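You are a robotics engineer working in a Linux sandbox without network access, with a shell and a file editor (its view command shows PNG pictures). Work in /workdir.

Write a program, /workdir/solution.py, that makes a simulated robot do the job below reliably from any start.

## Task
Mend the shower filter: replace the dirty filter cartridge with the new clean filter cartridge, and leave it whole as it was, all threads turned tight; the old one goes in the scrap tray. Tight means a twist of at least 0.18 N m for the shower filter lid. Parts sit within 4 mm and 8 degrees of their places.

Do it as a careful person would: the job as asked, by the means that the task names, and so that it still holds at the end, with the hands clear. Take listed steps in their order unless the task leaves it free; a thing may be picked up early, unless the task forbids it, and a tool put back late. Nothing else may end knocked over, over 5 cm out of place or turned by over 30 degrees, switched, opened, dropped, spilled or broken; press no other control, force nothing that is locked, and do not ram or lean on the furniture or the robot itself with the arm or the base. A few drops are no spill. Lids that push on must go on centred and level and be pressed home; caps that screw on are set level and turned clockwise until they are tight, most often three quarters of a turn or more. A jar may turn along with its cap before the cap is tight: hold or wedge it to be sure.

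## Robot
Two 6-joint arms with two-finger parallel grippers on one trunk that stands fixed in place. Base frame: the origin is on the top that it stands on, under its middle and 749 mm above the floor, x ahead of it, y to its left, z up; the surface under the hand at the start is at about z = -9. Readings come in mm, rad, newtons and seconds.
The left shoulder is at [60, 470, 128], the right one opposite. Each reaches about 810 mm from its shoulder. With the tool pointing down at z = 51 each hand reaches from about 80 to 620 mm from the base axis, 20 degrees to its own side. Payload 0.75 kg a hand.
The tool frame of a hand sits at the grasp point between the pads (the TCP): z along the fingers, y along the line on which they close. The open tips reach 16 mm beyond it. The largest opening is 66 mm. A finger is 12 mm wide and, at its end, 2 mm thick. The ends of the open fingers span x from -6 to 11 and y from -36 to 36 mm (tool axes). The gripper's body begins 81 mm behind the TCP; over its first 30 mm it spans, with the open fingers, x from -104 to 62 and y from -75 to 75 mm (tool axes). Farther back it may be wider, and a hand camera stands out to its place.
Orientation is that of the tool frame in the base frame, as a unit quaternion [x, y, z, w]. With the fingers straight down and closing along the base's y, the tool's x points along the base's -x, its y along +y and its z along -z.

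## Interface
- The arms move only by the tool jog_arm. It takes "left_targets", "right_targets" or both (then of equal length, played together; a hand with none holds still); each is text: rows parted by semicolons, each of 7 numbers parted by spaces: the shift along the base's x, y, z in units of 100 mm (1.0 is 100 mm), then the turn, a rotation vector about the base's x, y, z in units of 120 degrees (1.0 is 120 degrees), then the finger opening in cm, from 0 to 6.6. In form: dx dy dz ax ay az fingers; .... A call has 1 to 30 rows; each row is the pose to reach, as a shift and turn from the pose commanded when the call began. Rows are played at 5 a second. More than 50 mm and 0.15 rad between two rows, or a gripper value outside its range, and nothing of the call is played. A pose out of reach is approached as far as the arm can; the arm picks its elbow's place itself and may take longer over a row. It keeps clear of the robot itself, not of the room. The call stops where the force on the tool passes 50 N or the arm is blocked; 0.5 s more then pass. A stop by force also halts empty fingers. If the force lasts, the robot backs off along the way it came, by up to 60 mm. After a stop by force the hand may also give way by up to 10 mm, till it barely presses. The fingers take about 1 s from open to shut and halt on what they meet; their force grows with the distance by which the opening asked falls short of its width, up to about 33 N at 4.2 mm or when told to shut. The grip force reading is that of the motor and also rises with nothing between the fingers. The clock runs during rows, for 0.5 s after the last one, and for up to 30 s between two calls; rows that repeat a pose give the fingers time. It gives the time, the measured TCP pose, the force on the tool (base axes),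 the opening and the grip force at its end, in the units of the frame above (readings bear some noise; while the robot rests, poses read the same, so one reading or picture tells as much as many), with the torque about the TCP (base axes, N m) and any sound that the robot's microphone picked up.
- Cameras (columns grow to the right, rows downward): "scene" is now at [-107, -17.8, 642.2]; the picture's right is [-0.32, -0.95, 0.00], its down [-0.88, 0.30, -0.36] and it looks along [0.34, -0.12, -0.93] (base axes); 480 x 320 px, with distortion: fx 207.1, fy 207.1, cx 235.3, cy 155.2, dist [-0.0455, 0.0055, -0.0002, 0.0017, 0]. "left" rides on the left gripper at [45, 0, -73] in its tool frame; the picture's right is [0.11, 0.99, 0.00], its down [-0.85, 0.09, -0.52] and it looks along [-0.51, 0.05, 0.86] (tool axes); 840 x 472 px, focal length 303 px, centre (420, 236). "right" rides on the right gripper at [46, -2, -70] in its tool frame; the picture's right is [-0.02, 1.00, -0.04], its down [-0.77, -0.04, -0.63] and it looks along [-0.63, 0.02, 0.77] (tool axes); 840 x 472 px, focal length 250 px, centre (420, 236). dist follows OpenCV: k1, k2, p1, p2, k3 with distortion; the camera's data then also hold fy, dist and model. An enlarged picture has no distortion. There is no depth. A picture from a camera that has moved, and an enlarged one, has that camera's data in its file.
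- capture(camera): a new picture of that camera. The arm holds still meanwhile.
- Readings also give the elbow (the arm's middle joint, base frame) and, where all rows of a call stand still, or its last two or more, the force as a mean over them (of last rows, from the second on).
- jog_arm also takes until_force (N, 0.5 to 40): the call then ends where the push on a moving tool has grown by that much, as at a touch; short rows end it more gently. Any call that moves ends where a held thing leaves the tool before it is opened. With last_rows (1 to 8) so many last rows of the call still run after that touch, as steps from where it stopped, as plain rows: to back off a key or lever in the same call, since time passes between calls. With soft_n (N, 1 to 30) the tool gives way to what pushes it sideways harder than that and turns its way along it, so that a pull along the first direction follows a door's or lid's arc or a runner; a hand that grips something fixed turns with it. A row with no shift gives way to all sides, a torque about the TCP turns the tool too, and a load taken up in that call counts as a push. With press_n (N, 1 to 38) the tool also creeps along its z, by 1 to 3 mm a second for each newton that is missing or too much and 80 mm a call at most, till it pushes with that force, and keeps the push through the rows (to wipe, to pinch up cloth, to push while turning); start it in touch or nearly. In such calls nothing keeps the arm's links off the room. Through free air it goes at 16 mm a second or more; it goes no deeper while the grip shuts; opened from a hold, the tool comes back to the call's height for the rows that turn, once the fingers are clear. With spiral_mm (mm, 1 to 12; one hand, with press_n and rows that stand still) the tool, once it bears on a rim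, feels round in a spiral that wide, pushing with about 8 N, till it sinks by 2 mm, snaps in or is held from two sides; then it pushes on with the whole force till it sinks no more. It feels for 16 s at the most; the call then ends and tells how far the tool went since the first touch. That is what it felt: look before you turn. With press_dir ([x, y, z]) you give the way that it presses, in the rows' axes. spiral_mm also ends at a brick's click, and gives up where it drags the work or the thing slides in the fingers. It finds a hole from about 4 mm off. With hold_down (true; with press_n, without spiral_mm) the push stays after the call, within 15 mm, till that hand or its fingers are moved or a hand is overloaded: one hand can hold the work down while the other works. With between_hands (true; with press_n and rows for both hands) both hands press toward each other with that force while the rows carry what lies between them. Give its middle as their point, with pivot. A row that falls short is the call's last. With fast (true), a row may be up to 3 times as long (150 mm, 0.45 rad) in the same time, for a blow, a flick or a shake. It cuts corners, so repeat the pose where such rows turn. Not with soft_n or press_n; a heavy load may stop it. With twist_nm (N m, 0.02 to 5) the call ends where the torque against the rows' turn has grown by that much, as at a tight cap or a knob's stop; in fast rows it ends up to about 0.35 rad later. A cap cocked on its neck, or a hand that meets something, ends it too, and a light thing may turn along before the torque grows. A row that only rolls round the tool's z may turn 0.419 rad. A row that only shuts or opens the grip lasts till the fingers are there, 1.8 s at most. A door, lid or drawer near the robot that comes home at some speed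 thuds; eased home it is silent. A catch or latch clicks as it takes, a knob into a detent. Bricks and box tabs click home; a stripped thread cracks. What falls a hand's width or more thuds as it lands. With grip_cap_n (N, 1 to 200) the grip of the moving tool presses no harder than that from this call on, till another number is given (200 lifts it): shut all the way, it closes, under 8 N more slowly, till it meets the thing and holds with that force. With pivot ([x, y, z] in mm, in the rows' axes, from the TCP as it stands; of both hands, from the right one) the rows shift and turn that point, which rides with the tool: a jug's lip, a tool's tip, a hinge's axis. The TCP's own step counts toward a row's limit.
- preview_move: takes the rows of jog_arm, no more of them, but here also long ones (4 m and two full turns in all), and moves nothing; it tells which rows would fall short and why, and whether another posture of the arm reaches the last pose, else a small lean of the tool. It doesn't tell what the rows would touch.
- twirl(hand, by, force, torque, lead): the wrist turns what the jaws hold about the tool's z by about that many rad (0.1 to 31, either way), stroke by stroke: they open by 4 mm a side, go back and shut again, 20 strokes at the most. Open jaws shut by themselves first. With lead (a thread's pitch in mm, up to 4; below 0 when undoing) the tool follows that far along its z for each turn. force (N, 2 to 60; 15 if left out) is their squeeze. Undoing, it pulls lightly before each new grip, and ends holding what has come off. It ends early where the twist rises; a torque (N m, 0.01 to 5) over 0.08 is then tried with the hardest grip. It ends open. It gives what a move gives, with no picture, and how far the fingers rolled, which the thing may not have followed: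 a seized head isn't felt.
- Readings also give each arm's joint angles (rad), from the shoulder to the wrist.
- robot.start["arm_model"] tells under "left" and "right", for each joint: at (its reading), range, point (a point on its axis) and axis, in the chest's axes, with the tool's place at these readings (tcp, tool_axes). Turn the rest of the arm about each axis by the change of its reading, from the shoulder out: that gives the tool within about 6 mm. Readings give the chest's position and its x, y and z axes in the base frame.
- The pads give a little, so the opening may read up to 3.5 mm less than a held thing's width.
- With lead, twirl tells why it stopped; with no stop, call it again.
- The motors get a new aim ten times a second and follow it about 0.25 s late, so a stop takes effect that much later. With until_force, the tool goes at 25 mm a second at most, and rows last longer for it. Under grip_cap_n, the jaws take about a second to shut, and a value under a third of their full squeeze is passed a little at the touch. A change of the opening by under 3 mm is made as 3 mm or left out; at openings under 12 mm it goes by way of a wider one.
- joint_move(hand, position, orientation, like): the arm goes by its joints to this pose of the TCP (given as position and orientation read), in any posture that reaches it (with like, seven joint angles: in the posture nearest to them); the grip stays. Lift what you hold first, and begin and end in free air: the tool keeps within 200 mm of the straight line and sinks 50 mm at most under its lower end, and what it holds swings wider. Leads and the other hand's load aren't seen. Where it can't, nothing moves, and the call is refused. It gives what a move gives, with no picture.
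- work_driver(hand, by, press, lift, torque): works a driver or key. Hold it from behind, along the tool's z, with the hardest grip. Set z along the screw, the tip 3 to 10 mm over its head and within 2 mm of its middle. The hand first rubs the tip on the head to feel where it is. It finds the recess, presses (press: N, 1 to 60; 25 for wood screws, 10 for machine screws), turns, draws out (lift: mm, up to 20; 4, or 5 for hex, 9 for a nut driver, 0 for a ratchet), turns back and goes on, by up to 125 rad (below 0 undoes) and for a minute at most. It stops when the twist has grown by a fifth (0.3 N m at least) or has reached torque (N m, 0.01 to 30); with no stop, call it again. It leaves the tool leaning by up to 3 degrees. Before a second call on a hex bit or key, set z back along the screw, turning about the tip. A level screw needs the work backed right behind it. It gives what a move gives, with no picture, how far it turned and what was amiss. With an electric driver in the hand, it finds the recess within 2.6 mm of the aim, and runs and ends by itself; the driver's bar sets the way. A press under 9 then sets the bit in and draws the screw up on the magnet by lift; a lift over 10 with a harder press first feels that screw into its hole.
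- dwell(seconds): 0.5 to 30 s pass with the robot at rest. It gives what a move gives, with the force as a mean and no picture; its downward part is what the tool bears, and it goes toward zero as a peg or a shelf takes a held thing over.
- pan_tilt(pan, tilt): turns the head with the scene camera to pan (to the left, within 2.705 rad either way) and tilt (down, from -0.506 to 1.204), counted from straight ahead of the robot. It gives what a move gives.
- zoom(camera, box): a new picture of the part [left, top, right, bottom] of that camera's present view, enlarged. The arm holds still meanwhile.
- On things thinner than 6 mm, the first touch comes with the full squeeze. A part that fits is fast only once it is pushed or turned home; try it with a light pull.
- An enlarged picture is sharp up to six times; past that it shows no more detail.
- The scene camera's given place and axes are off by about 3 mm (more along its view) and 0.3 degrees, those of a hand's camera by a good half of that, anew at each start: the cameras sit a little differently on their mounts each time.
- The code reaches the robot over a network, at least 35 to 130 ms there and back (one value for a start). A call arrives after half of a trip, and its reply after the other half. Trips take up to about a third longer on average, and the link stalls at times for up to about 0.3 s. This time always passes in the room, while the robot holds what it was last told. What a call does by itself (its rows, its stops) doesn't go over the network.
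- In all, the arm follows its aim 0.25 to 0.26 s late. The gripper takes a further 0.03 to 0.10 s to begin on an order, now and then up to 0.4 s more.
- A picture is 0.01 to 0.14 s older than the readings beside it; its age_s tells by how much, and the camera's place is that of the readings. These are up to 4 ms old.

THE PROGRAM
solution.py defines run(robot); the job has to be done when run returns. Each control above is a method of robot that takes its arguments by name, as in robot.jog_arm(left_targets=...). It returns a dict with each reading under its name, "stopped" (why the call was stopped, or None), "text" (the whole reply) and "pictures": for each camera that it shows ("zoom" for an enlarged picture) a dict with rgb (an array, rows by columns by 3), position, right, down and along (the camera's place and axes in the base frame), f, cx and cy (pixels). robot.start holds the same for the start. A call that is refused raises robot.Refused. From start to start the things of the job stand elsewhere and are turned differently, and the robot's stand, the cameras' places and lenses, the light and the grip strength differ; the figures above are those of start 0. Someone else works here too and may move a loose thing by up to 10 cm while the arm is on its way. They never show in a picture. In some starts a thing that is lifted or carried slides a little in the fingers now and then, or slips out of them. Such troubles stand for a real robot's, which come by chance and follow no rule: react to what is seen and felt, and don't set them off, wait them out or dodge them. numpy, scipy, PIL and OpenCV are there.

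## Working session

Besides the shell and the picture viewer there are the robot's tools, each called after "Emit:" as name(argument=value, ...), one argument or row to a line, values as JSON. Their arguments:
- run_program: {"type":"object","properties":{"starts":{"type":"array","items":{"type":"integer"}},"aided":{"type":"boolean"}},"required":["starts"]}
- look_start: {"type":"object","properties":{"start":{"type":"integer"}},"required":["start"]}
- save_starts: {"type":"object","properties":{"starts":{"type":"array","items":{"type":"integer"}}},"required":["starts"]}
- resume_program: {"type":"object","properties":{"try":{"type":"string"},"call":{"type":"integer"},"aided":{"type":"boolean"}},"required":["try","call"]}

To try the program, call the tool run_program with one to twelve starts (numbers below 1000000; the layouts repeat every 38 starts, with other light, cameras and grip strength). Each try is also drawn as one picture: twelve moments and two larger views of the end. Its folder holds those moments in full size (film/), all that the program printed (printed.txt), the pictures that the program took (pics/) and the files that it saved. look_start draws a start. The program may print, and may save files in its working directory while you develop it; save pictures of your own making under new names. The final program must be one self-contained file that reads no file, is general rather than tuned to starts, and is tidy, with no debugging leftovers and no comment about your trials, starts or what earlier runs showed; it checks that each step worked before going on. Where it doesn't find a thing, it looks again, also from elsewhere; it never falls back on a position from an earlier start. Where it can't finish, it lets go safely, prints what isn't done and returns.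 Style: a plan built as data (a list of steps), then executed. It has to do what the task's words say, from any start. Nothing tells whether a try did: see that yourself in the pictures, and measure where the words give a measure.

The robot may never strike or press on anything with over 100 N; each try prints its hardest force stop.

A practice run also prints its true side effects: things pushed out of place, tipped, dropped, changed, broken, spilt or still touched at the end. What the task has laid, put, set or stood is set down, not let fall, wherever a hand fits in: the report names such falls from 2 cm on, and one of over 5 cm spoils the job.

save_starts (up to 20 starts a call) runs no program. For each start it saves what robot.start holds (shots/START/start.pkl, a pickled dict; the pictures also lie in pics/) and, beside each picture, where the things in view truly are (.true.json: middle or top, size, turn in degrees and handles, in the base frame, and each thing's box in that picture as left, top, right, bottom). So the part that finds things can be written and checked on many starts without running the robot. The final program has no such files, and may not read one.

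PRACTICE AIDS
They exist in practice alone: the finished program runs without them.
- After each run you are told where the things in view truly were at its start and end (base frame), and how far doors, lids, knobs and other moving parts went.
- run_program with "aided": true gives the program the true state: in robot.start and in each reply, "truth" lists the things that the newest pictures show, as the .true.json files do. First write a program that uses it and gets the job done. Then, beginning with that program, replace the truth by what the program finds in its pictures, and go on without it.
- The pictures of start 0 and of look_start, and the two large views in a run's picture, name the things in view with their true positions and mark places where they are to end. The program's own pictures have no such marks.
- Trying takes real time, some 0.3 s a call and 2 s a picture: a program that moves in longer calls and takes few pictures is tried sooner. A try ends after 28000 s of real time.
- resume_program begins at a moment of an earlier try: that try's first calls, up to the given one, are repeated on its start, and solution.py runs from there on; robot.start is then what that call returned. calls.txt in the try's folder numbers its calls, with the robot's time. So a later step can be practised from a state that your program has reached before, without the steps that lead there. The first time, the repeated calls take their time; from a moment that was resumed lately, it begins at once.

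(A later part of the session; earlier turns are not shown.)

```bash
cd /workdir && wc -l src/*.py && cat src/a_kin.py src/b_parts.py src/c_view.py
```

```text
  230 src/a_kin.py
  117 src/b_parts.py
  158 src/c_view.py
  114 src/d_calib.py
  205 src/e_arm.py
  307 src/f_scene.py
  246 src/g_plan.py
  177 src/h_job.py
  335 src/i_repair.py
   53 src/y_run.py
 1942 total
import collections
import contextlib
import functools
import itertools
import math
from dataclasses import dataclass, replace
from typing import Callable

import cv2
import numpy as np
from scipy.spatial.transform import Rotation

UP = np.array([0.0, 0.0, 1.0])
ORIGIN = np.zeros(3)
SIDES = ("left", "right")
OTHER = {"left": "right", "right": "left"}


class Trouble(Exception):
    """Something did not work out."""


# ---------------------------------------------------------------- geometry

def unit(v):
    return v / (np.linalg.norm(v, axis=-1, keepdims=True) + 1e-12)


def length(v):
    return float(np.linalg.norm(v))


def wrap(angle):
    return (angle + math.pi) % (2 * math.pi) - math.pi


def heading(angle):
    return np.array([math.cos(angle), math.sin(angle), 0.0])


def turn(vector):
    return Rotation.from_rotvec(vector).as_matrix()


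def turn_vector(matrix):
    return Rotation.from_matrix(matrix).as_rotvec()


def degrees_between(a, b):
    return math.degrees(math.atan2(length(np.cross(a, b)), a @ b))


def turn_onto(a, b):
    """The smallest rotation that takes direction a to direction b."""
    return turn(unit(np.cross(a, b)) * math.radians(degrees_between(a, b)))


def across(axis):
    """Two unit vectors square to the axis and to each other."""
    first = unit(np.cross(axis, np.eye(3)[np.argmin(np.abs(axis))]))
    return first, np.cross(axis, first)


def about(index, angle):
    c, s = math.cos(angle), math.sin(angle)
    i, j = (index + 1) % 3, (index + 2) % 3
    matrix = np.eye(3)
    matrix[i, i], matrix[j, j], matrix[i, j], matrix[j, i] = c, c, -s, s
    return matrix


def lattice(xs, ys):
    """Points of the plane z = 0, xs by ys by 3."""
    return np.stack(np.meshgrid(xs, ys, [0.0], indexing="ij"), -1)[:, :, 0]


@dataclass(frozen=True, eq=False)
class Pose:
    p: np.ndarray
    R: np.ndarray

    def __matmul__(self, other):
        return Pose(self.p + self.R @ other.p, self.R @ other.R)

    def inverse(self):
        return Pose(-self.p @ self.R, self.R.T)

    def apply(self, points):
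        return self.p + points @ self.R.T

    def shifted(self, by):
        return Pose(self.p + by, self.R)

    def backed(self, distance):
        return self.shifted(-distance * self.R[:, 2])

    def turned(self, matrix, pivot):
        return Pose(pivot + matrix @ (self.p - pivot), matrix @ self.R)

    def toward(self, other, share):
        spin = turn_vector(other.R @ self.R.T)
        return Pose(self.p + share * (other.p - self.p), turn(share * spin) @ self.R)

    def gap(self, other):
        """Distance (mm) and angle (rad) to another pose."""
        return length(other.p - self.p), length(turn_vector(other.R @ self.R.T))


BASE = Pose(ORIGIN, np.eye(3))


@functools.cache
def unit_skin(counts, is_round):
    """Points on the surface of the unit box or cylinder."""
    points = np.array(list(itertools.product(*(np.linspace(-1, 1, n) for n in counts))))
    points = points[np.abs(points).max(1) == 1]
    if is_round:
        points[:, :2] /= np.maximum(1, np.linalg.norm(points[:, :2], axis=1, keepdims=True))
    return points


@dataclass(frozen=True, eq=False)
class Solid:
    """A box, or a cylinder along its z."""
    pose: Pose
    half: np.ndarray
    is_round: bool = False

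    @staticmethod
    def box(frame, *spans):
        low, high = np.array(spans, float).T
        return Solid(Pose(frame.apply((low + high) / 2), frame.R), np.abs(high - low) / 2)

    @staticmethod
    def rod(start, end, radius):
        start, end = np.asarray(start, float), np.asarray(end, float)
        axis = unit(end - start)
        pose = Pose((start + end) / 2, np.column_stack([*across(axis), axis]))
        return Solid(pose, np.array([radius, radius, length(end - start) / 2]), True)

    def moved(self, pose):
        return replace(self, pose=pose @ self.pose)

    def skin(self):
        return self.pose.apply(unit_skin(tuple(2 + int(h / 9) for h in self.half), self.is_round) * self.half)

    def distance(self, points):
        local = np.abs((points - self.pose.p) @ self.pose.R)
        if self.is_round:
            local[..., 0], local[..., 1] = np.hypot(local[..., 0], local[..., 1]), 0
        beyond = local - self.half
        return np.linalg.norm(np.maximum(beyond, 0), axis=-1) + np.minimum(beyond.max(-1), 0)

    def hides(self, points):
        """Which of the points it hides from the origin."""
        eye, rays = -self.pose.p @ self.pose.R, points @ self.pose.R + 1e-9
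        first, second = (-self.half - eye) / rays, (self.half - eye) / rays
        enter = np.maximum(np.minimum(first, second).max(-1), 0)
        leave = np.minimum(np.maximum(first, second).min(-1), 1)
        if not self.is_round:
            return enter < leave
        flat = rays[..., :2]
        nearest = np.clip(-flat @ eye[:2] / (flat ** 2).sum(-1), enter, leave)
        return (enter < leave) & (np.linalg.norm(eye[:2] + nearest[..., None] * flat, axis=-1) < self.half[0])


# -------------------------------------------------------------- kinematics

SHOULDER = {"left": np.array([60.0, 470.0, 128.0]), "right": np.array([60.0, -470.0, 128.0])}
LINKS = np.array([[0, 0, 0], [0, 0, 0], [59.55, 0, 300], [200, 0, 0], [100, 0, 0], [0, 0, 0]])
JOINT_AXES = (2, 1, 1, 0, 1, 0)
JOINT_ZERO = np.array([0, 0, math.pi / 2, 0, 0, 0])
JOINT_LOW = np.array([-2.9, -1.7, 0.35, -2.9, -1.72, -2.9])
JOINT_HIGH = np.array([2.9, 1.14, 2.95, 2.9, 2.12, 2.9])
UPPER_ARM, FOREARM, HAND = length(LINKS[2]), 300.0, 199.75
WRIST_TO_TOOL = np.array([[0.0, 0, 1], [0, 1, 0], [-1, 0, 0]])
PAD = np.array([2.5, 0.0, 6.0])     # middle of the finger pads, in the tool's frame


def tool_axes(azimuth, pitch):
    """Fingers along the azimuth (rad), pitched down (degrees), closing on a level line."""
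    return about(2, azimuth) @ about(1, math.radians(pitch)) @ WRIST_TO_TOOL


def bearing(side, point):
    return math.atan2(point[1] - SHOULDER[side][1], point[0] - SHOULDER[side][0])


def link_frames(side, joints):
    """The frames of the six links and, last, of the tool."""
    frames, frame = [], Pose(SHOULDER[side], np.eye(3))
    for link, axis, angle in zip(LINKS, JOINT_AXES, joints - JOINT_ZERO):
        frame = frame @ Pose(link, about(axis, angle))
        frames.append(frame)
    return frames + [frame @ Pose(np.array([HAND, 0, 0]), WRIST_TO_TOOL)]


def forward(side, joints):
    return link_frames(side, joints)[-1]


def jacobian(side, joints):
    """How the tool shifts and turns with each joint."""
    frames = link_frames(side, joints)
    axes = np.array([frame.R[:, i] for frame, i in zip(frames, JOINT_AXES)])
    return np.c_[np.cross(axes, frames[6].p - np.array([frame.p for frame in frames[:6]])), axes].T


def inverse(side, pose, near=None):
    """Elbow-up joint angles for a tool pose, with the wrist nearest to `near`; None if out of reach."""
    wrist = pose.p - HAND * pose.R[:, 2] - SHOULDER[side]
    span = length(wrist)
    if not 120 < span < UPPER_ARM + FOREARM - 4:
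        return None
    waist = math.atan2(wrist[1], wrist[0])
    rise = math.asin(wrist[2] / span)
    upper = rise + math.acos((UPPER_ARM ** 2 + span ** 2 - FOREARM ** 2) / (2 * UPPER_ARM * span))
    dip = math.acos((FOREARM ** 2 + span ** 2 - UPPER_ARM ** 2) / (2 * FOREARM * span)) - rise
    shoulder = math.atan2(LINKS[2, 2], LINKS[2, 0]) - upper
    rest = (about(2, waist) @ about(1, dip)).T @ pose.R @ WRIST_TO_TOOL.T
    wanted = 0.0 if near is None else near[3]
    roll = math.atan2(rest[1, 0], -rest[2, 0]) if rest[0, 0] < 0.99999 else wanted
    if abs(wrap(roll - wanted)) > math.pi / 2:
        roll = wrap(roll + math.pi)
    rest = about(0, roll).T @ rest
    joints = np.array([waist, shoulder, dip - shoulder + math.pi / 2, roll,
                       math.atan2(-rest[2, 0], rest[0, 0]), math.atan2(-rest[1, 2], rest[1, 1])])
    return joints if np.all(joints > JOINT_LOW) and np.all(joints < JOINT_HIGH) else None


# --------------------------------------------------------------- the parts
# Proportions in mm at scale 1; the scale itself is measured at run time.

CARTRIDGE_R, CARTRIDGE_H, CAP_H = 18.5, 95.0, 4.8
HOUSING_R, HOUSING_H, WALL_R, FLOOR_H = 28.0, 78.0, 26.8, 14.0
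COLLAR_LOW, LID_SEAT, NECK_R, BORE_R = 62.2, 66.4, 24.4, 22.4
LID_R, LID_H, NIPPLE_R, NIPPLE_H = 28.5, 70.0, 10.0, 13.0


@dataclass(frozen=True, eq=False)
class Shape:
    """A round part, described by the edges that it shows."""
    profile: tuple      # (height, radius) of what is opaque
    circles: tuple      # (radius, height)
    walls: tuple        # (radius, from, to)
    loose_above: float = math.inf   # what lies above this height may stand a little higher

    @property
    def height(self):
        return self.profile[-1][0]

    @property
    def radius(self):
        return max(r for _, r in self.profile)

    def topped(self, other, z, join):
        """This shape up to the height `join`, and from there on another one that stands at height z."""
        return Shape(tuple((h, r) for h, r in self.profile if h <= join) + ((join, other.profile[0][1]),)
                     + tuple((h + z, r) for h, r in other.profile[1:]),
                     tuple((r, h) for r, h in self.circles if h <= join)
                     + tuple((r, h + z) for r, h in other.circles if h + z > join + 1),
                     self.walls + tuple((r, max(a + z, join + 1), b + z) for r, a, b in other.walls),
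                     join + 1)


CARTRIDGE = Shape(
    ((0, CARTRIDGE_R), (CARTRIDGE_H, CARTRIDGE_R)),
    ((CARTRIDGE_R, 0.4), (CARTRIDGE_R, CAP_H), (CARTRIDGE_R, CARTRIDGE_H - CAP_H),
     (CARTRIDGE_R, CARTRIDGE_H - 0.4), (9.0, CARTRIDGE_H), (9.0, 0.0)),
    ((18.1, CAP_H, CARTRIDGE_H - CAP_H),))
LID = Shape(
    ((0, LID_R), (47.0, LID_R), (52.0, 26.8), (LID_H - NIPPLE_H, NIPPLE_R), (LID_H, NIPPLE_R)),
    ((LID_R, 0.4), (LID_R, 47.0), (26.8, 52.0), (9.6, LID_H), (6.0, LID_H)),
    ((LID_R, 1.0, 47.0), (NIPPLE_R, LID_H - NIPPLE_H, LID_H)))
EMPTY_HOUSING = Shape(
    ((0, HOUSING_R), (FLOOR_H, HOUSING_R), (FLOOR_H, 0), (COLLAR_LOW, 0), (COLLAR_LOW, HOUSING_R),
     (LID_SEAT, HOUSING_R), (LID_SEAT, NECK_R), (HOUSING_H, NECK_R)),
    ((HOUSING_R, 0.5), (HOUSING_R, FLOOR_H - 0.4), (HOUSING_R, COLLAR_LOW), (HOUSING_R, LID_SEAT - 0.3),
     (NECK_R, HOUSING_H), (BORE_R, HOUSING_H)),
    ((HOUSING_R, 1.0, FLOOR_H),))
FULL_HOUSING = Shape(
    tuple((h, max(r, CARTRIDGE_R)) for h, r in EMPTY_HOUSING.profile),
    EMPTY_HOUSING.circles + ((CARTRIDGE_R, FLOOR_H + 0.2),),
    EMPTY_HOUSING.walls + ((18.1, FLOOR_H + CAP_H, COLLAR_LOW),))
OPEN_FILTER = FULL_HOUSING.topped(CARTRIDGE, FLOOR_H, HOUSING_H)
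CLOSED_FILTER = FULL_HOUSING.topped(LID, LID_SEAT, LID_SEAT)


@dataclass(frozen=True, eq=False)
class Body:
    """A shape at a place: the middle of its foot, and its axis."""
    shape: Shape
    foot: np.ndarray
    axis: np.ndarray
    scale: float
    play: float = 0.0   # how far its loose upper part stands high

    def at(self, height):
        return self.foot + self.axis * height * self.scale

    @property
    def middle(self):
        return self.at(self.shape.height / 2)

    @property
    def top(self):
        return self.at(self.shape.height) + self.play * self.axis

    @property
    def radius(self):
        return self.shape.radius * self.scale

    def moved(self, pose):
        return replace(self, foot=pose.apply(self.foot), axis=pose.R @ self.axis)

    def solids(self):
        def level(height):
            return self.at(height) + self.play * (height > self.shape.loose_above) * self.axis
        return [Solid.rod(level(low), level(high), self.scale * (r + s) / 2)
                for (low, r), (high, s) in itertools.pairwise(self.shape.profile) if high > low and r > 0]

    def outline(self, eye, spacing=2.0):
        """Points on the edges that show from the eye, their directions, and which of them are loose."""
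        shape = self.shape
        frame = np.array([*across(self.axis), self.axis])
        eye = frame @ (eye - self.foot) / self.scale
        points, tangents = [], []
        for r, z in shape.circles:
            a = np.linspace(0, 2 * math.pi, int(2 * math.pi * max(r, 12) / spacing), endpoint=False)
            points.append(np.c_[r * np.cos(a), r * np.sin(a), np.full(len(a), z)])
            tangents.append(np.c_[-np.sin(a), np.cos(a), np.zeros(len(a))])
        for (r, low, high), sign in itertools.product(shape.walls, (-1, 1)):
            if length(eye[:2]) > 1.1 * r:
                a = math.atan2(eye[1], eye[0]) + sign * math.acos(r / length(eye[:2]))
                foreshortened = length(eye[:2]) / length(eye - UP * low)
                z = np.arange(low + 1, high, spacing / foreshortened)
                points.append(r * heading(a) + np.outer(z, UP))
                tangents.append(np.tile(UP, (len(z), 1)))
        points, tangents = np.vstack(points), np.vstack(tangents)
        sight = points[:, None] + unit(eye - points)[:, None] * np.geomspace(0.25, 140, 50)[:, None]
        solid = np.interp(sight[..., 2], *zip(*shape.profile), left=0, right=0)
        shows = ~(np.hypot(sight[..., 0], sight[..., 1]) < solid - 0.7).any(1)
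        loose = points[shows, 2] > shape.loose_above
        placed = self.foot + self.scale * points[shows] @ frame + np.outer(loose * self.play, self.axis)
        return placed, tangents[shows] @ frame, loose


# ------------------------------------------------------------------ vision

def sample(image, pixels):
    """The image at pixel positions (rows by columns by 2); zero outside it."""
    return cv2.remap(image, np.clip(pixels, -9, 9999).astype(np.float32), None, cv2.INTER_LINEAR)


@dataclass
class Fit:
    """A body fitted to a picture, in the camera's frame."""
    body: Body
    weight: np.ndarray  # whitens an error in (middle, axis)
    quality: float      # share of its outline that lies on edges
    play_sd: float


class View:
    """An undistorted picture. Points and bodies are given in its camera's frame."""

    def __init__(self, picture, camera, joints=None):
        self.rgb = picture["rgb"].astype(np.float32)
        self.f = picture["f"]
        self.centre = np.array([picture["cx"], picture["cy"]])
        self.size = np.array(self.rgb.shape[1::-1])
        self.camera, self.joints = camera, joints
        self.read_pose = Pose(np.array(picture["position"], float), Rotation.from_matrix(
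            np.column_stack([picture[k] for k in ("right", "down", "along")])).as_matrix())
        smooth = cv2.GaussianBlur(self.rgb, (0, 0), 1.0)
        self.dx = cv2.Sobel(smooth, -1, 1, 0, scale=0.125)
        self.dy = cv2.Sobel(smooth, -1, 0, 1, scale=0.125)
        self.grain = 1.0 + 2.5 * float(np.median(np.sqrt((self.dx ** 2 + self.dy ** 2).sum(2))))
        self.to_camera = None   # takes the base frame to the camera's
        self.blockers = []      # solids that may hide what is looked for

    def pixels(self, points):
        return self.centre + self.f * points[..., :2] / np.maximum(points[..., 2:], 1.0)

    def rays(self, pixels):
        flat = (np.asarray(pixels, float) - self.centre) / self.f
        return np.concatenate([flat, np.ones_like(flat[..., :1])], -1)

    def shows(self, points):
        """Which points lie in the picture with nothing in front of them."""
        pixels = self.pixels(points)
        shown = (points[..., 2] > 10) & (pixels > 2).all(-1) & (pixels < self.size - 3).all(-1)
        for solid in self.blockers:
            shown &= ~solid.hides(points)
        return shown

    def trace(self, points, tangents):
        """Pixel positions and normals of edge points."""
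        pixels = self.pixels(points)
        along = unit(self.pixels(points + 0.1 * tangents) - pixels)
        return pixels, along[..., ::-1] * [1, -1]

    def edge_field(self, blur):
        """Edge directions as doubled angles, of length near 1 on any clear edge."""
        xx, yy, xy = (self.dx ** 2).sum(2), (self.dy ** 2).sum(2), (self.dx * self.dy).sum(2)
        energy = xx + yy
        norm = 0.5 * (energy + cv2.GaussianBlur(energy, (0, 0), 2.0)) + self.grain ** 2
        return cv2.GaussianBlur(np.dstack([xx - yy, 2 * xy]) / norm[..., None], (0, 0), blur)

    @staticmethod
    def agreement(edges, pixels, normals):
        """How well each row of outline pixels lies along the edge field."""
        doubled = np.stack([normals[..., 0] ** 2 - normals[..., 1] ** 2,
                            2 * normals[..., 0] * normals[..., 1]], -1)
        return (sample(edges, pixels) * doubled).sum(-1).mean(-1)

    def scan(self, edges, bodies, shifts):
        """Of the bodies, each tried at all the shifts, the one that suits the edge field best, and its score."""
        best = (-math.inf, None)
        for body in bodies:
            points, tangents, _ = body.outline(ORIGIN, 4.0)
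            scores = self.agreement(edges, self.pixels(points + shifts[:, None]), self.trace(points, tangents)[1])
            if scores.max() > best[0]:
                best = float(scores.max()), replace(body, foot=body.foot + shifts[scores.argmax()])
        return best

    def search(self, body, reach):
        """The best fit of the body within `reach` mm of where it is given; None if it is out of sight."""
        per_mm = self.f / max(body.middle[2], 30)
        step = max(1.0, 0.5 * per_mm, reach * per_mm / 35)
        edges = self.edge_field(max(1.0, 0.8 * step))
        line = np.arange(-reach * per_mm, reach * per_mm + step, step)
        shifts = lattice(line, line).reshape(-1, 3)[:, :2]
        shifts = shifts[np.hypot(*shifts.T) <= reach * per_mm + step]
        sight, doubt, starts = unit(body.middle), min(0.08, 0.6 * reach / length(body.middle)), []
        fars = np.linspace(-doubt, doubt, 1 + 2 * round(doubt / 0.03)) * (doubt > 0.015)
        for far, roll in itertools.product(fars, (0, -0.06, 0.06) if doubt > 0.05 else (0,)):
            tried = body.moved(Pose(far * body.middle, turn(roll * sight)))
            points, tangents, _ = tried.outline(ORIGIN, 3.0)
            shown = self.shows(points) | (reach > 20)
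            if shown.sum() >= 20:
                pixels, normals = self.trace(points[shown], tangents[shown])
                scores = self.agreement(edges, pixels + shifts[:, None], normals)
                aim = unit(self.rays(self.pixels(tried.middle) + shifts[scores.argmax()]))
                starts.append((scores.max(), tried.moved(Pose(ORIGIN, turn_onto(sight, aim)))))
        fits = [self.fit(start) for _, start in sorted(starts, key=lambda start: -start[0])[:5]]
        return max(filter(None, fits), key=lambda fit: fit.quality, default=None)

    def refit(self, held, tool):
        """The best fit of a body that may have slid or swung between the pads; it is given in the tool's frame."""
        edges = self.edge_field(2.5)
        slid = lattice(np.arange(-6, 7, 1.5), np.arange(-6, 16, 3)).reshape(-1, 3)[:, [0, 2, 1]] @ tool.R.T
        starts = [self.scan(edges, [held.moved(tool @ BASE.turned(about(1, angle), PAD))], slid)
                  for angle in np.arange(-30, 31) / 35]
        unmoved = self.fit(held.moved(tool), closely=True)
        fits = [self.fit(start) for _, start in sorted(starts, key=lambda start: -start[0])[:4]]
        return max(filter(None, [unmoved, *fits]), key=lambda fit: fit.quality + 0.06 * (fit is unmoved), default=None)

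    def nearest_edges(self, pixels, normals, reach):
        """For each outline pixel: the offset to the edge along its normal, and that edge's clarity."""
        offsets = np.arange(-math.ceil(2 * reach) - 2, math.ceil(2 * reach) + 3) * 0.5
        probes = pixels[:, None] + normals[:, None] * offsets[:, None]
        dx, dy = sample(self.dx, probes), sample(self.dy, probes)
        nx, ny = normals[:, None, :1], normals[:, None, 1:]
        slope = np.linalg.norm(dx * nx + dy * ny, axis=2)
        askew = np.linalg.norm(dx * ny - dy * nx, axis=2)[:, 1:-1]
        before, here, after = slope[:, :-2], slope[:, 1:-1], slope[:, 2:]
        peak = (here >= before) & (here > after) & (here > 1.5 * askew)
        merit = peak * here / (here + 3 * self.grain) * np.exp(-(offsets[1:-1] / reach) ** 2)
        pick = np.arange(len(pixels)), merit.argmax(1)
        bend = np.minimum(before[pick] - 2 * here[pick] + after[pick], -1e-6)
        found = offsets[1:-1][pick[1]] + 0.25 * np.clip((before[pick] - after[pick]) / bend, -1, 1)
        return found, peak[pick] * here[pick] ** 2 / (here[pick] ** 2 + self.grain ** 2)

    def fit(self, body, closely=False):
        """Draw the body's outline onto the edges near it; None if too little of it is in sight."""
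        first = body
        px = max(1.0, 0.3 * self.f / length(body.middle))
        prior = 1 / np.array([25, 25, 25, 0.09, 0.09, 1.5]) ** 2
        for reach in px * np.array([7, 7, 5, 4, 3, 2.5, 2, 2, 2][3 * closely:]):
            points, tangents, loose = body.outline(ORIGIN)
            pixels, normals = self.trace(points, tangents)
            in_sight = self.shows(points)
            if in_sight.sum() < 40:
                return None
            miss, clarity = self.nearest_edges(pixels, normals, reach)
            trust = in_sight * clarity / (1 + (miss / (0.4 * reach)) ** 2) / (1.5 * px) ** 2
            pull = np.c_[self.f * normals, -((pixels - self.centre) * normals).sum(1)] / points[:, 2:]
            leans = np.array(across(body.axis))
            jacobian = np.c_[pull, np.cross(points - body.middle, pull) @ np.cross(body.axis, leans).T,
                             loose * (pull @ body.axis)]
            information = jacobian.T @ (jacobian * trust[:, None])
            drift = np.r_[body.middle - first.middle, leans @ (body.axis - first.axis), body.play - first.play]
            step = np.linalg.solve(information + np.diag(prior), jacobian.T @ (trust * miss) - prior * drift)
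            axis = unit(body.axis + step[3:5] @ leans)
            foot = body.middle + step[:3] - axis * body.scale * body.shape.height / 2
            body = replace(body, foot=foot, axis=axis, play=body.play + step[5])
        spread = np.linalg.inv(information + np.diag(prior * [1, 1, 1, 0, 0, 1] + [0, 0, 0, 9, 9, 0]))
        floor = np.diag([0.3, 0.3, 0.3, 0.007, 0.007]) ** 2
        floor[:3, :3] += np.outer(body.middle, body.middle) * 0.006 ** 2
        whiten = np.linalg.inv(np.linalg.cholesky(spread[:5, :5] + floor))
        quality = (clarity * (np.abs(miss) < 1.2 * px))[in_sight].sum() / max(in_sight.sum(), 0.4 * len(points))
        return Fit(body, np.c_[whiten[:, :3], whiten[:, 3:] @ leans], float(quality), math.sqrt(spread[5, 5]))
```

```bash
cd /workdir && cat src/d_calib.py src/e_arm.py
```

```text
# ------------------------------------------------------------- calibration

@dataclass
class Sighting:
    """A part seen standing upright, its foot `raised` above the table (at scale 1)."""
    camera: str
    joints: np.ndarray
    read_pose: Pose
    fit: Fit
    site: int
    raised: float


class Calibration:
    """One estimate, from all sightings, of the arms' and cameras' errors, the table's height,
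    the parts' scale and the sites where parts stand or stood."""

    TABLE, SCALE = 0, 1
    MOUNT = {"scene": slice(2, 8), "left": slice(8, 14), "right": slice(14, 20)}
    OFFSETS = {"left": slice(20, 26), "right": slice(29, 35)}
    SHIFT = {"left": slice(26, 29), "right": slice(35, 38)}

    def __init__(self):
        arm = [*np.radians([1.2, 0.4, 0.4, 3.5, 2.5, 3.0]), 7, 7, 4]
        hand_camera = [0.9, 0.9, 1.6, 0.003, 0.003, 0.003]
        self.sd = np.array([6, 0.1, 2, 2, 3.5, 0.005, 0.005, 0.005] + 2 * hand_camera + 2 * arm)
        self.prior = np.r_[-5.0, 1.0, np.zeros(36)]
        self.x = self.prior.copy()
        self.spread = np.diag(self.sd ** 2)
        self.sightings = []

    @property
    def table(self):
        return float(self.x[self.TABLE])

    @property
    def scale(self):
        return float(self.x[self.SCALE])

    def new_site(self, point):
        self.prior, self.x = np.r_[self.prior, point[:2]], np.r_[self.x, point[:2]]
        self.sd = np.r_[self.sd, 60, 60]
        self.spread = np.pad(self.spread, (0, 2)) + np.diag(np.r_[np.zeros(len(self.x) - 2), 3600, 3600])
        return len(self.x) - 2

    def standing(self, shape, site, raised=0.0):
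        return Body(shape, np.r_[self.x[site:site + 2], self.table + raised * self.scale], UP, self.scale)

    def frames(self, side, joints):
        """Where an arm's links and its tool truly are at these joint readings."""
        shift = self.x[self.SHIFT[side]]
        return [frame.shifted(shift) for frame in link_frames(side, joints + self.x[self.OFFSETS[side]])]

    def solve(self, side, pose, near=None):
        """The joint readings at which the tool truly has this pose; None if it is out of reach."""
        joints = inverse(side, pose.shifted(-self.x[self.SHIFT[side]]), near)
        return None if joints is None else joints - self.x[self.OFFSETS[side]]

    def camera_pose(self, seen):
        mount = self.x[self.MOUNT[seen.camera]]
        pose = seen.read_pose @ Pose(mount[:3], turn(mount[3:]))
        if seen.camera == "scene":
            return pose
        return self.frames(seen.camera, seen.joints)[-1] @ forward(seen.camera, seen.joints).inverse() @ pose

    def predict(self, seen, body):
        """A body's middle and axis in a camera's frame, and their slopes along the estimate."""
        camera = self.camera_pose(seen)
        middle, axis = (body.middle - camera.p) @ camera.R, body.axis @ camera.R
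        slopes = np.zeros((6, len(self.x)))
        slopes[:, self.MOUNT[seen.camera]] = -np.block([
            [np.eye(3), np.cross(np.eye(3), middle).T], [np.zeros((3, 3)), np.cross(np.eye(3), axis).T]])
        if seen.camera != "scene":
            frames = self.frames(seen.camera, seen.joints)
            axes = np.array([f.R[:, i] for f, i in zip(frames, JOINT_AXES)])
            levers = body.middle - np.array([f.p for f in frames[:6]])
            slopes[:, self.OFFSETS[seen.camera]] = -np.c_[np.cross(axes, levers) @ camera.R,
                                                          np.cross(axes, body.axis) @ camera.R].T
            slopes[:3, self.SHIFT[seen.camera]] = -camera.R.T
        return np.r_[middle, axis], slopes, camera

    def doubt(self, seen, body):
        """How far (mm) the body may appear from where it is expected in that camera."""
        slopes = self.predict(seen, body)[1][:3]
        return math.sqrt(np.linalg.eigvalsh(slopes @ self.spread @ slopes.T)[-1])

    def residual(self, sighting):
        found = sighting.fit.body
        body = self.standing(found.shape, sighting.site, sighting.raised)
        value, slopes, camera = self.predict(sighting, body)
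        slopes[:3, [sighting.site, sighting.site + 1, self.TABLE]] = camera.R.T
        slopes[:3, self.SCALE] = camera.R[2] * (sighting.raised + found.shape.height / 2) - value[:3] / self.scale
        value[:3] *= found.scale / self.scale
        return sighting.fit.weight @ (value - np.r_[found.middle, found.axis]), sighting.fit.weight @ slopes

    def surprise(self, sighting):
        """How many standard deviations a new sighting lies from the estimate."""
        miss, slopes = self.residual(sighting)
        return math.sqrt(miss @ np.linalg.solve(np.eye(5) + slopes @ self.spread @ slopes.T, miss))

    def add(self, sighting):
        self.sightings.append(sighting)
        for tolerance in (1e3, 12, 6, 3, 3, 3):
            information = np.diag(self.sd ** -2.0)
            gradient = (self.x - self.prior) / self.sd ** 2
            for seen in self.sightings:
                miss, slopes = self.residual(seen)
                trust = 1 / (1 + miss @ miss / tolerance ** 2)
                information += trust * slopes.T @ slopes
                gradient += trust * slopes.T @ miss
            self.spread = np.linalg.inv(information)
            self.x = self.x - self.spread @ gradient


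# ---------------------------------------------------------------- the arms

WIDE_OPEN = 66.0
POSE_WEIGHT = np.array([1, 1, 1, 200, 200, 200.0])
FRICTION = np.radians([0.33, 0.46, 0.45, 0.17, 0.15, 0.27])     # how far a joint trails its aim
LINK_BOXES = (                          # (link, spans along its x, y, z); link 6 is the tool
    (1, (-25, 80), (-52, 52), (0, 325)),
    (2, (-25, 200), (-52, 52), (-24, 24)),
    (3, (0, 115), (-42, 42), (-47, 25)),
    (6, (-36, 24), (-30, 30), (-220, -100)),
    (6, (-27, 27), (-75, 75), (-102, -70)),
    (6, (-58, -27), (-25, 25), (-136, -100)),
    (6, (-110, -58), (-25, 25), (-136, -90)))
CAMERA_BOX = ((27, 62), (-9, 9), (-92, -70))
FINGER_SLICES = ((8.5, 5, 16, 4), (12, 12, 4, -12), (17, 22, -12, -30), (25, 33, -30, -70))   # half width, depth, z


def sag(joints):
    """How far gravity draws the soft joints from their aims."""
    frames = link_frames("right", np.r_[0, joints[1:]])
    upper, fore = (frames[2].p - frames[1].p)[0] / 300, (frames[4].p - frames[2].p)[0] / 300
    hand = frames[6].R[:, 2]
    moment = np.cross(hand, -UP)
    return np.radians([0, 0.1 + 0.5 * upper + 0.31 * fore + 0.06 * hand[0], 0.1 + 0.79 * fore + 0.16 * hand[0],
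                       0.75 * moment @ frames[3].R[:, 0], 0.1 * moment @ frames[4].R[:, 1], 0])


def joint_steps(side, joints, pose):
    """The small joint changes that take the tool to a nearby pose."""
    slopes, here = jacobian(side, joints) * POSE_WEIGHT[:, None], forward(side, joints)
    miss = np.r_[pose.p - here.p, turn_vector(pose.R @ here.R.T)] * POSE_WEIGHT
    return np.linalg.solve(slopes.T @ slopes + 100 * np.eye(6), slopes.T @ miss)


class Arm:
    """One arm, moved by true (calibrated) poses."""

    def __init__(self, rig, side):
        self.rig, self.side = rig, side
        self.opening = WIDE_OPEN
        self.signs = np.array([-1, 1, 1, -1, 1, -1]) if side == "left" else 1
        self.take(rig.robot.start)
        self.aim = forward(side, self.joints)   # the pose last commanded
        self.trim = np.zeros(6)                 # learnt: the lead that the joints need besides friction and sag

    def take(self, readings):
        def read(name):
            return np.array(readings[f"{self.side}_{name}"], float)
        joints = read("joint angles")[[0, 1, 3, 4, 5, 6]] * self.signs
        self.joints = joints + joint_steps(self.side, joints, Pose(read("position"), forward(self.side, joints).R))
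        self.width = float(read("gripper_width"))
        self.twist = float(-read("wrist_torque") @ self.pose.R[:, 2])

    @property
    def pose(self):
        return self.pose_at(self.joints)

    def pose_at(self, joints):
        return self.rig.calibration.frames(self.side, joints)[-1]

    def solve(self, pose, near=None):
        return self.rig.calibration.solve(self.side, pose, near)

    def solids(self, joints=None, opening=None):
        """Boxes round the arm: the upper arm first, the camera last."""
        frames = self.rig.calibration.frames(self.side, self.joints if joints is None else joints)
        gap = (self.width if opening is None else opening) / 2
        return ([Solid.box(frames[link], *spans) for link, *spans in LINK_BOXES]
                + [Solid.box(frames[6], (PAD[0] - half, PAD[0] + half), (sign * gap, sign * (gap + depth)), span)
                   for half, depth, *span in FINGER_SLICES for sign in (-1, 1)]
                + [Solid.box(frames[6], *CAMERA_BOX)])

    def order(self, aim, control, **arguments):
        reply = self.rig.call(control, **arguments)
        hindrance = reply["stopped"] or next((key for key in reply if "out of reach" in key), None)
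        self.aim = forward(self.side, self.joints) if hindrance else aim
        if hindrance:
            raise Trouble(f"the {self.side} arm was held up: {hindrance}")

    def play(self, aims):
        """Command these poses, one a row."""
        for first in range(0, len(aims), 30):
            rows = aims[first:first + 30]
            numbers = [(*(aim.p - self.aim.p) / 100, *np.degrees(turn_vector(aim.R @ self.aim.R.T)) / 120,
                        self.opening / 10) for aim in rows]
            text = ";".join(" ".join(f"{v:.6f}" for v in row) for row in numbers)
            self.order(rows[-1], "jog_arm", **{f"{self.side}_targets": text})

    def aim_for(self, joints, slack):
        return forward(self.side, joints + slack - sag(joints) + self.trim)

    def retrim(self, slack):
        """Learn from where a move through free air has ended."""
        lead = joint_steps(self.side, self.joints, self.aim) + sag(self.joints) - self.trim
        excess = lead - np.where(np.abs(slack) < FRICTION, np.clip(lead, -FRICTION, FRICTION), slack)
        self.trim = np.clip(self.trim + 0.35 * np.clip(excess, -0.012, 0.012), -0.015, 0.015)

    def glide(self, joints):
        """Go to a posture by the joints."""
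        slack = np.clip(8 * (joints - self.joints), -FRICTION, FRICTION)
        aim = self.aim_for(joints, slack)
        self.order(aim, "joint_move", hand=self.side, position=aim.p.tolist(),
                   orientation=Rotation.from_matrix(aim.R).as_quat().tolist(),
                   like=np.insert(joints * self.signs, 2, 0).tolist())
        self.retrim(slack)

    def follow(self, path, touching=False):
        """Go through joint angles, one set a row, leading each joint by its friction and sag."""
        previous, slack, aims = self.joints, np.zeros(6), []
        moves = np.abs(np.array(path) - previous).max(0) > 0.001
        for joints in path:
            slack = np.clip(slack + 8 * (joints - previous) * moves, -FRICTION, FRICTION)
            aims.append(self.aim_for(joints, slack))
            previous = joints
        self.play(aims + aims[-1:])
        if not touching:
            self.retrim(slack)

    def line(self, goal, step=10.0, touching=False):
        start, path = self.pose, [self.joints]
        distance, angle = start.gap(goal)
        count = max(1, math.ceil(distance / step), math.ceil(angle / 0.1))
        for share in np.arange(1, count + 1) / count:
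            path.append(self.solve(start.toward(goal, share), path[-1]))
            if path[-1] is None:
                raise Trouble(f"the {self.side} arm cannot reach that far")
        self.follow(path[1:], touching)

    def settle(self, goal, within=1.0, point=PAD, height_within=1.5):
        """Go to a nearby pose, and creep on until this point of the tool is in its place."""
        for attempt in range(8):
            miss, leeway = self.pose.apply(point) - goal.apply(point), 1 + 0.1 * attempt
            if (length(miss[:2]) < within * leeway and abs(miss[2]) < height_within * leeway
                    and self.pose.gap(goal)[1] < 0.012 * leeway):
                return
            self.line(goal, step=6.0)
        if self.pose.gap(goal)[0] > 4 * max(within, height_within):
            raise Trouble(f"the {self.side} hand does not come to its place")

    def bear(self, shift=ORIGIN):
        """Lean on what the hand touches as if to move by this shift; with none, ease off."""
        self.line(self.pose.shifted(shift), step=4.0, touching=True)

    def roll(self, angle, rise=0.0):
        """Roll the hand about its own axis."""
        count = max(1, math.ceil(abs(angle) / 0.4))
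        self.play([Pose(self.aim.p + share * rise * UP, self.aim.R @ about(2, share * angle))
                   for share in np.arange(1, count + 1) / count])

    def fingers(self, opening):
        if opening != self.opening:
            self.opening = opening
            self.play([self.aim] * 3)


class Rig:
    """The robot with its arms, its cameras and their calibration."""

    def __init__(self, robot):
        self.robot = robot
        self.calibration = Calibration()
        self.arms = {side: Arm(self, side) for side in SIDES}
        self.lenses = {name: View(picture, name) for name, picture in robot.start["pictures"].items()}
        self.mounts = {side: forward(side, arm.joints).inverse() @ self.lenses[side].read_pose
                       for side, arm in self.arms.items()}

    def call(self, control, **arguments):
        try:
            reply = getattr(self.robot, control)(**arguments)
        except self.robot.Refused as refusal:
            raise Trouble(f"the robot refused {control}: {refusal}") from refusal
        if "left_position" in reply:
            for arm in self.arms.values():
                arm.take(reply)
        return reply

    def turn_head(self, pan, tilt):
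        self.call("pan_tilt", pan=pan, tilt=tilt)
        self.lenses["scene"] = View(self.call("capture", camera="scene")["pictures"]["scene"], "scene")

    def lens(self, camera):
        """The camera's full view as it stands now (its picture is an old one)."""
        lens = self.lenses[camera]
        if camera != "scene":
            lens.joints = self.arms[camera].joints
            lens.read_pose = forward(camera, lens.joints) @ self.mounts[camera]
        return lens

    def picture(self, camera, points, margin=0.0):
        """A new picture, enlarged on these points and `margin` mm around them."""
        lens = self.lens(camera)
        seen = self.calibration.camera_pose(lens).inverse().apply(np.reshape(points, (-1, 3)))
        pixels, border = lens.pixels(seen), margin * lens.f / np.maximum(seen[:, 2:], 30)
        low, high = np.clip([(pixels - border).min(0), (pixels + border).max(0)], 0, lens.size)
        finest = max(1 / 6, lens.f / max(seen[:, 2].mean(), 30) / 3.5)
        half = lens.size / 2 * min(1.0, max(finest, *((high - low) / lens.size)))
        middle = np.clip((low + high) / 2, half, lens.size - half)
        if camera != "scene" and half[0] > 0.45 * lens.size[0]:
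            picture = self.call("capture", camera=camera)["pictures"][camera]
        else:
            box = [int(v) for v in (*middle - half, *middle + half)]
            picture = self.call("zoom", camera=camera, box=box)["pictures"]["zoom"]
        return View(picture, camera, lens.joints)
```

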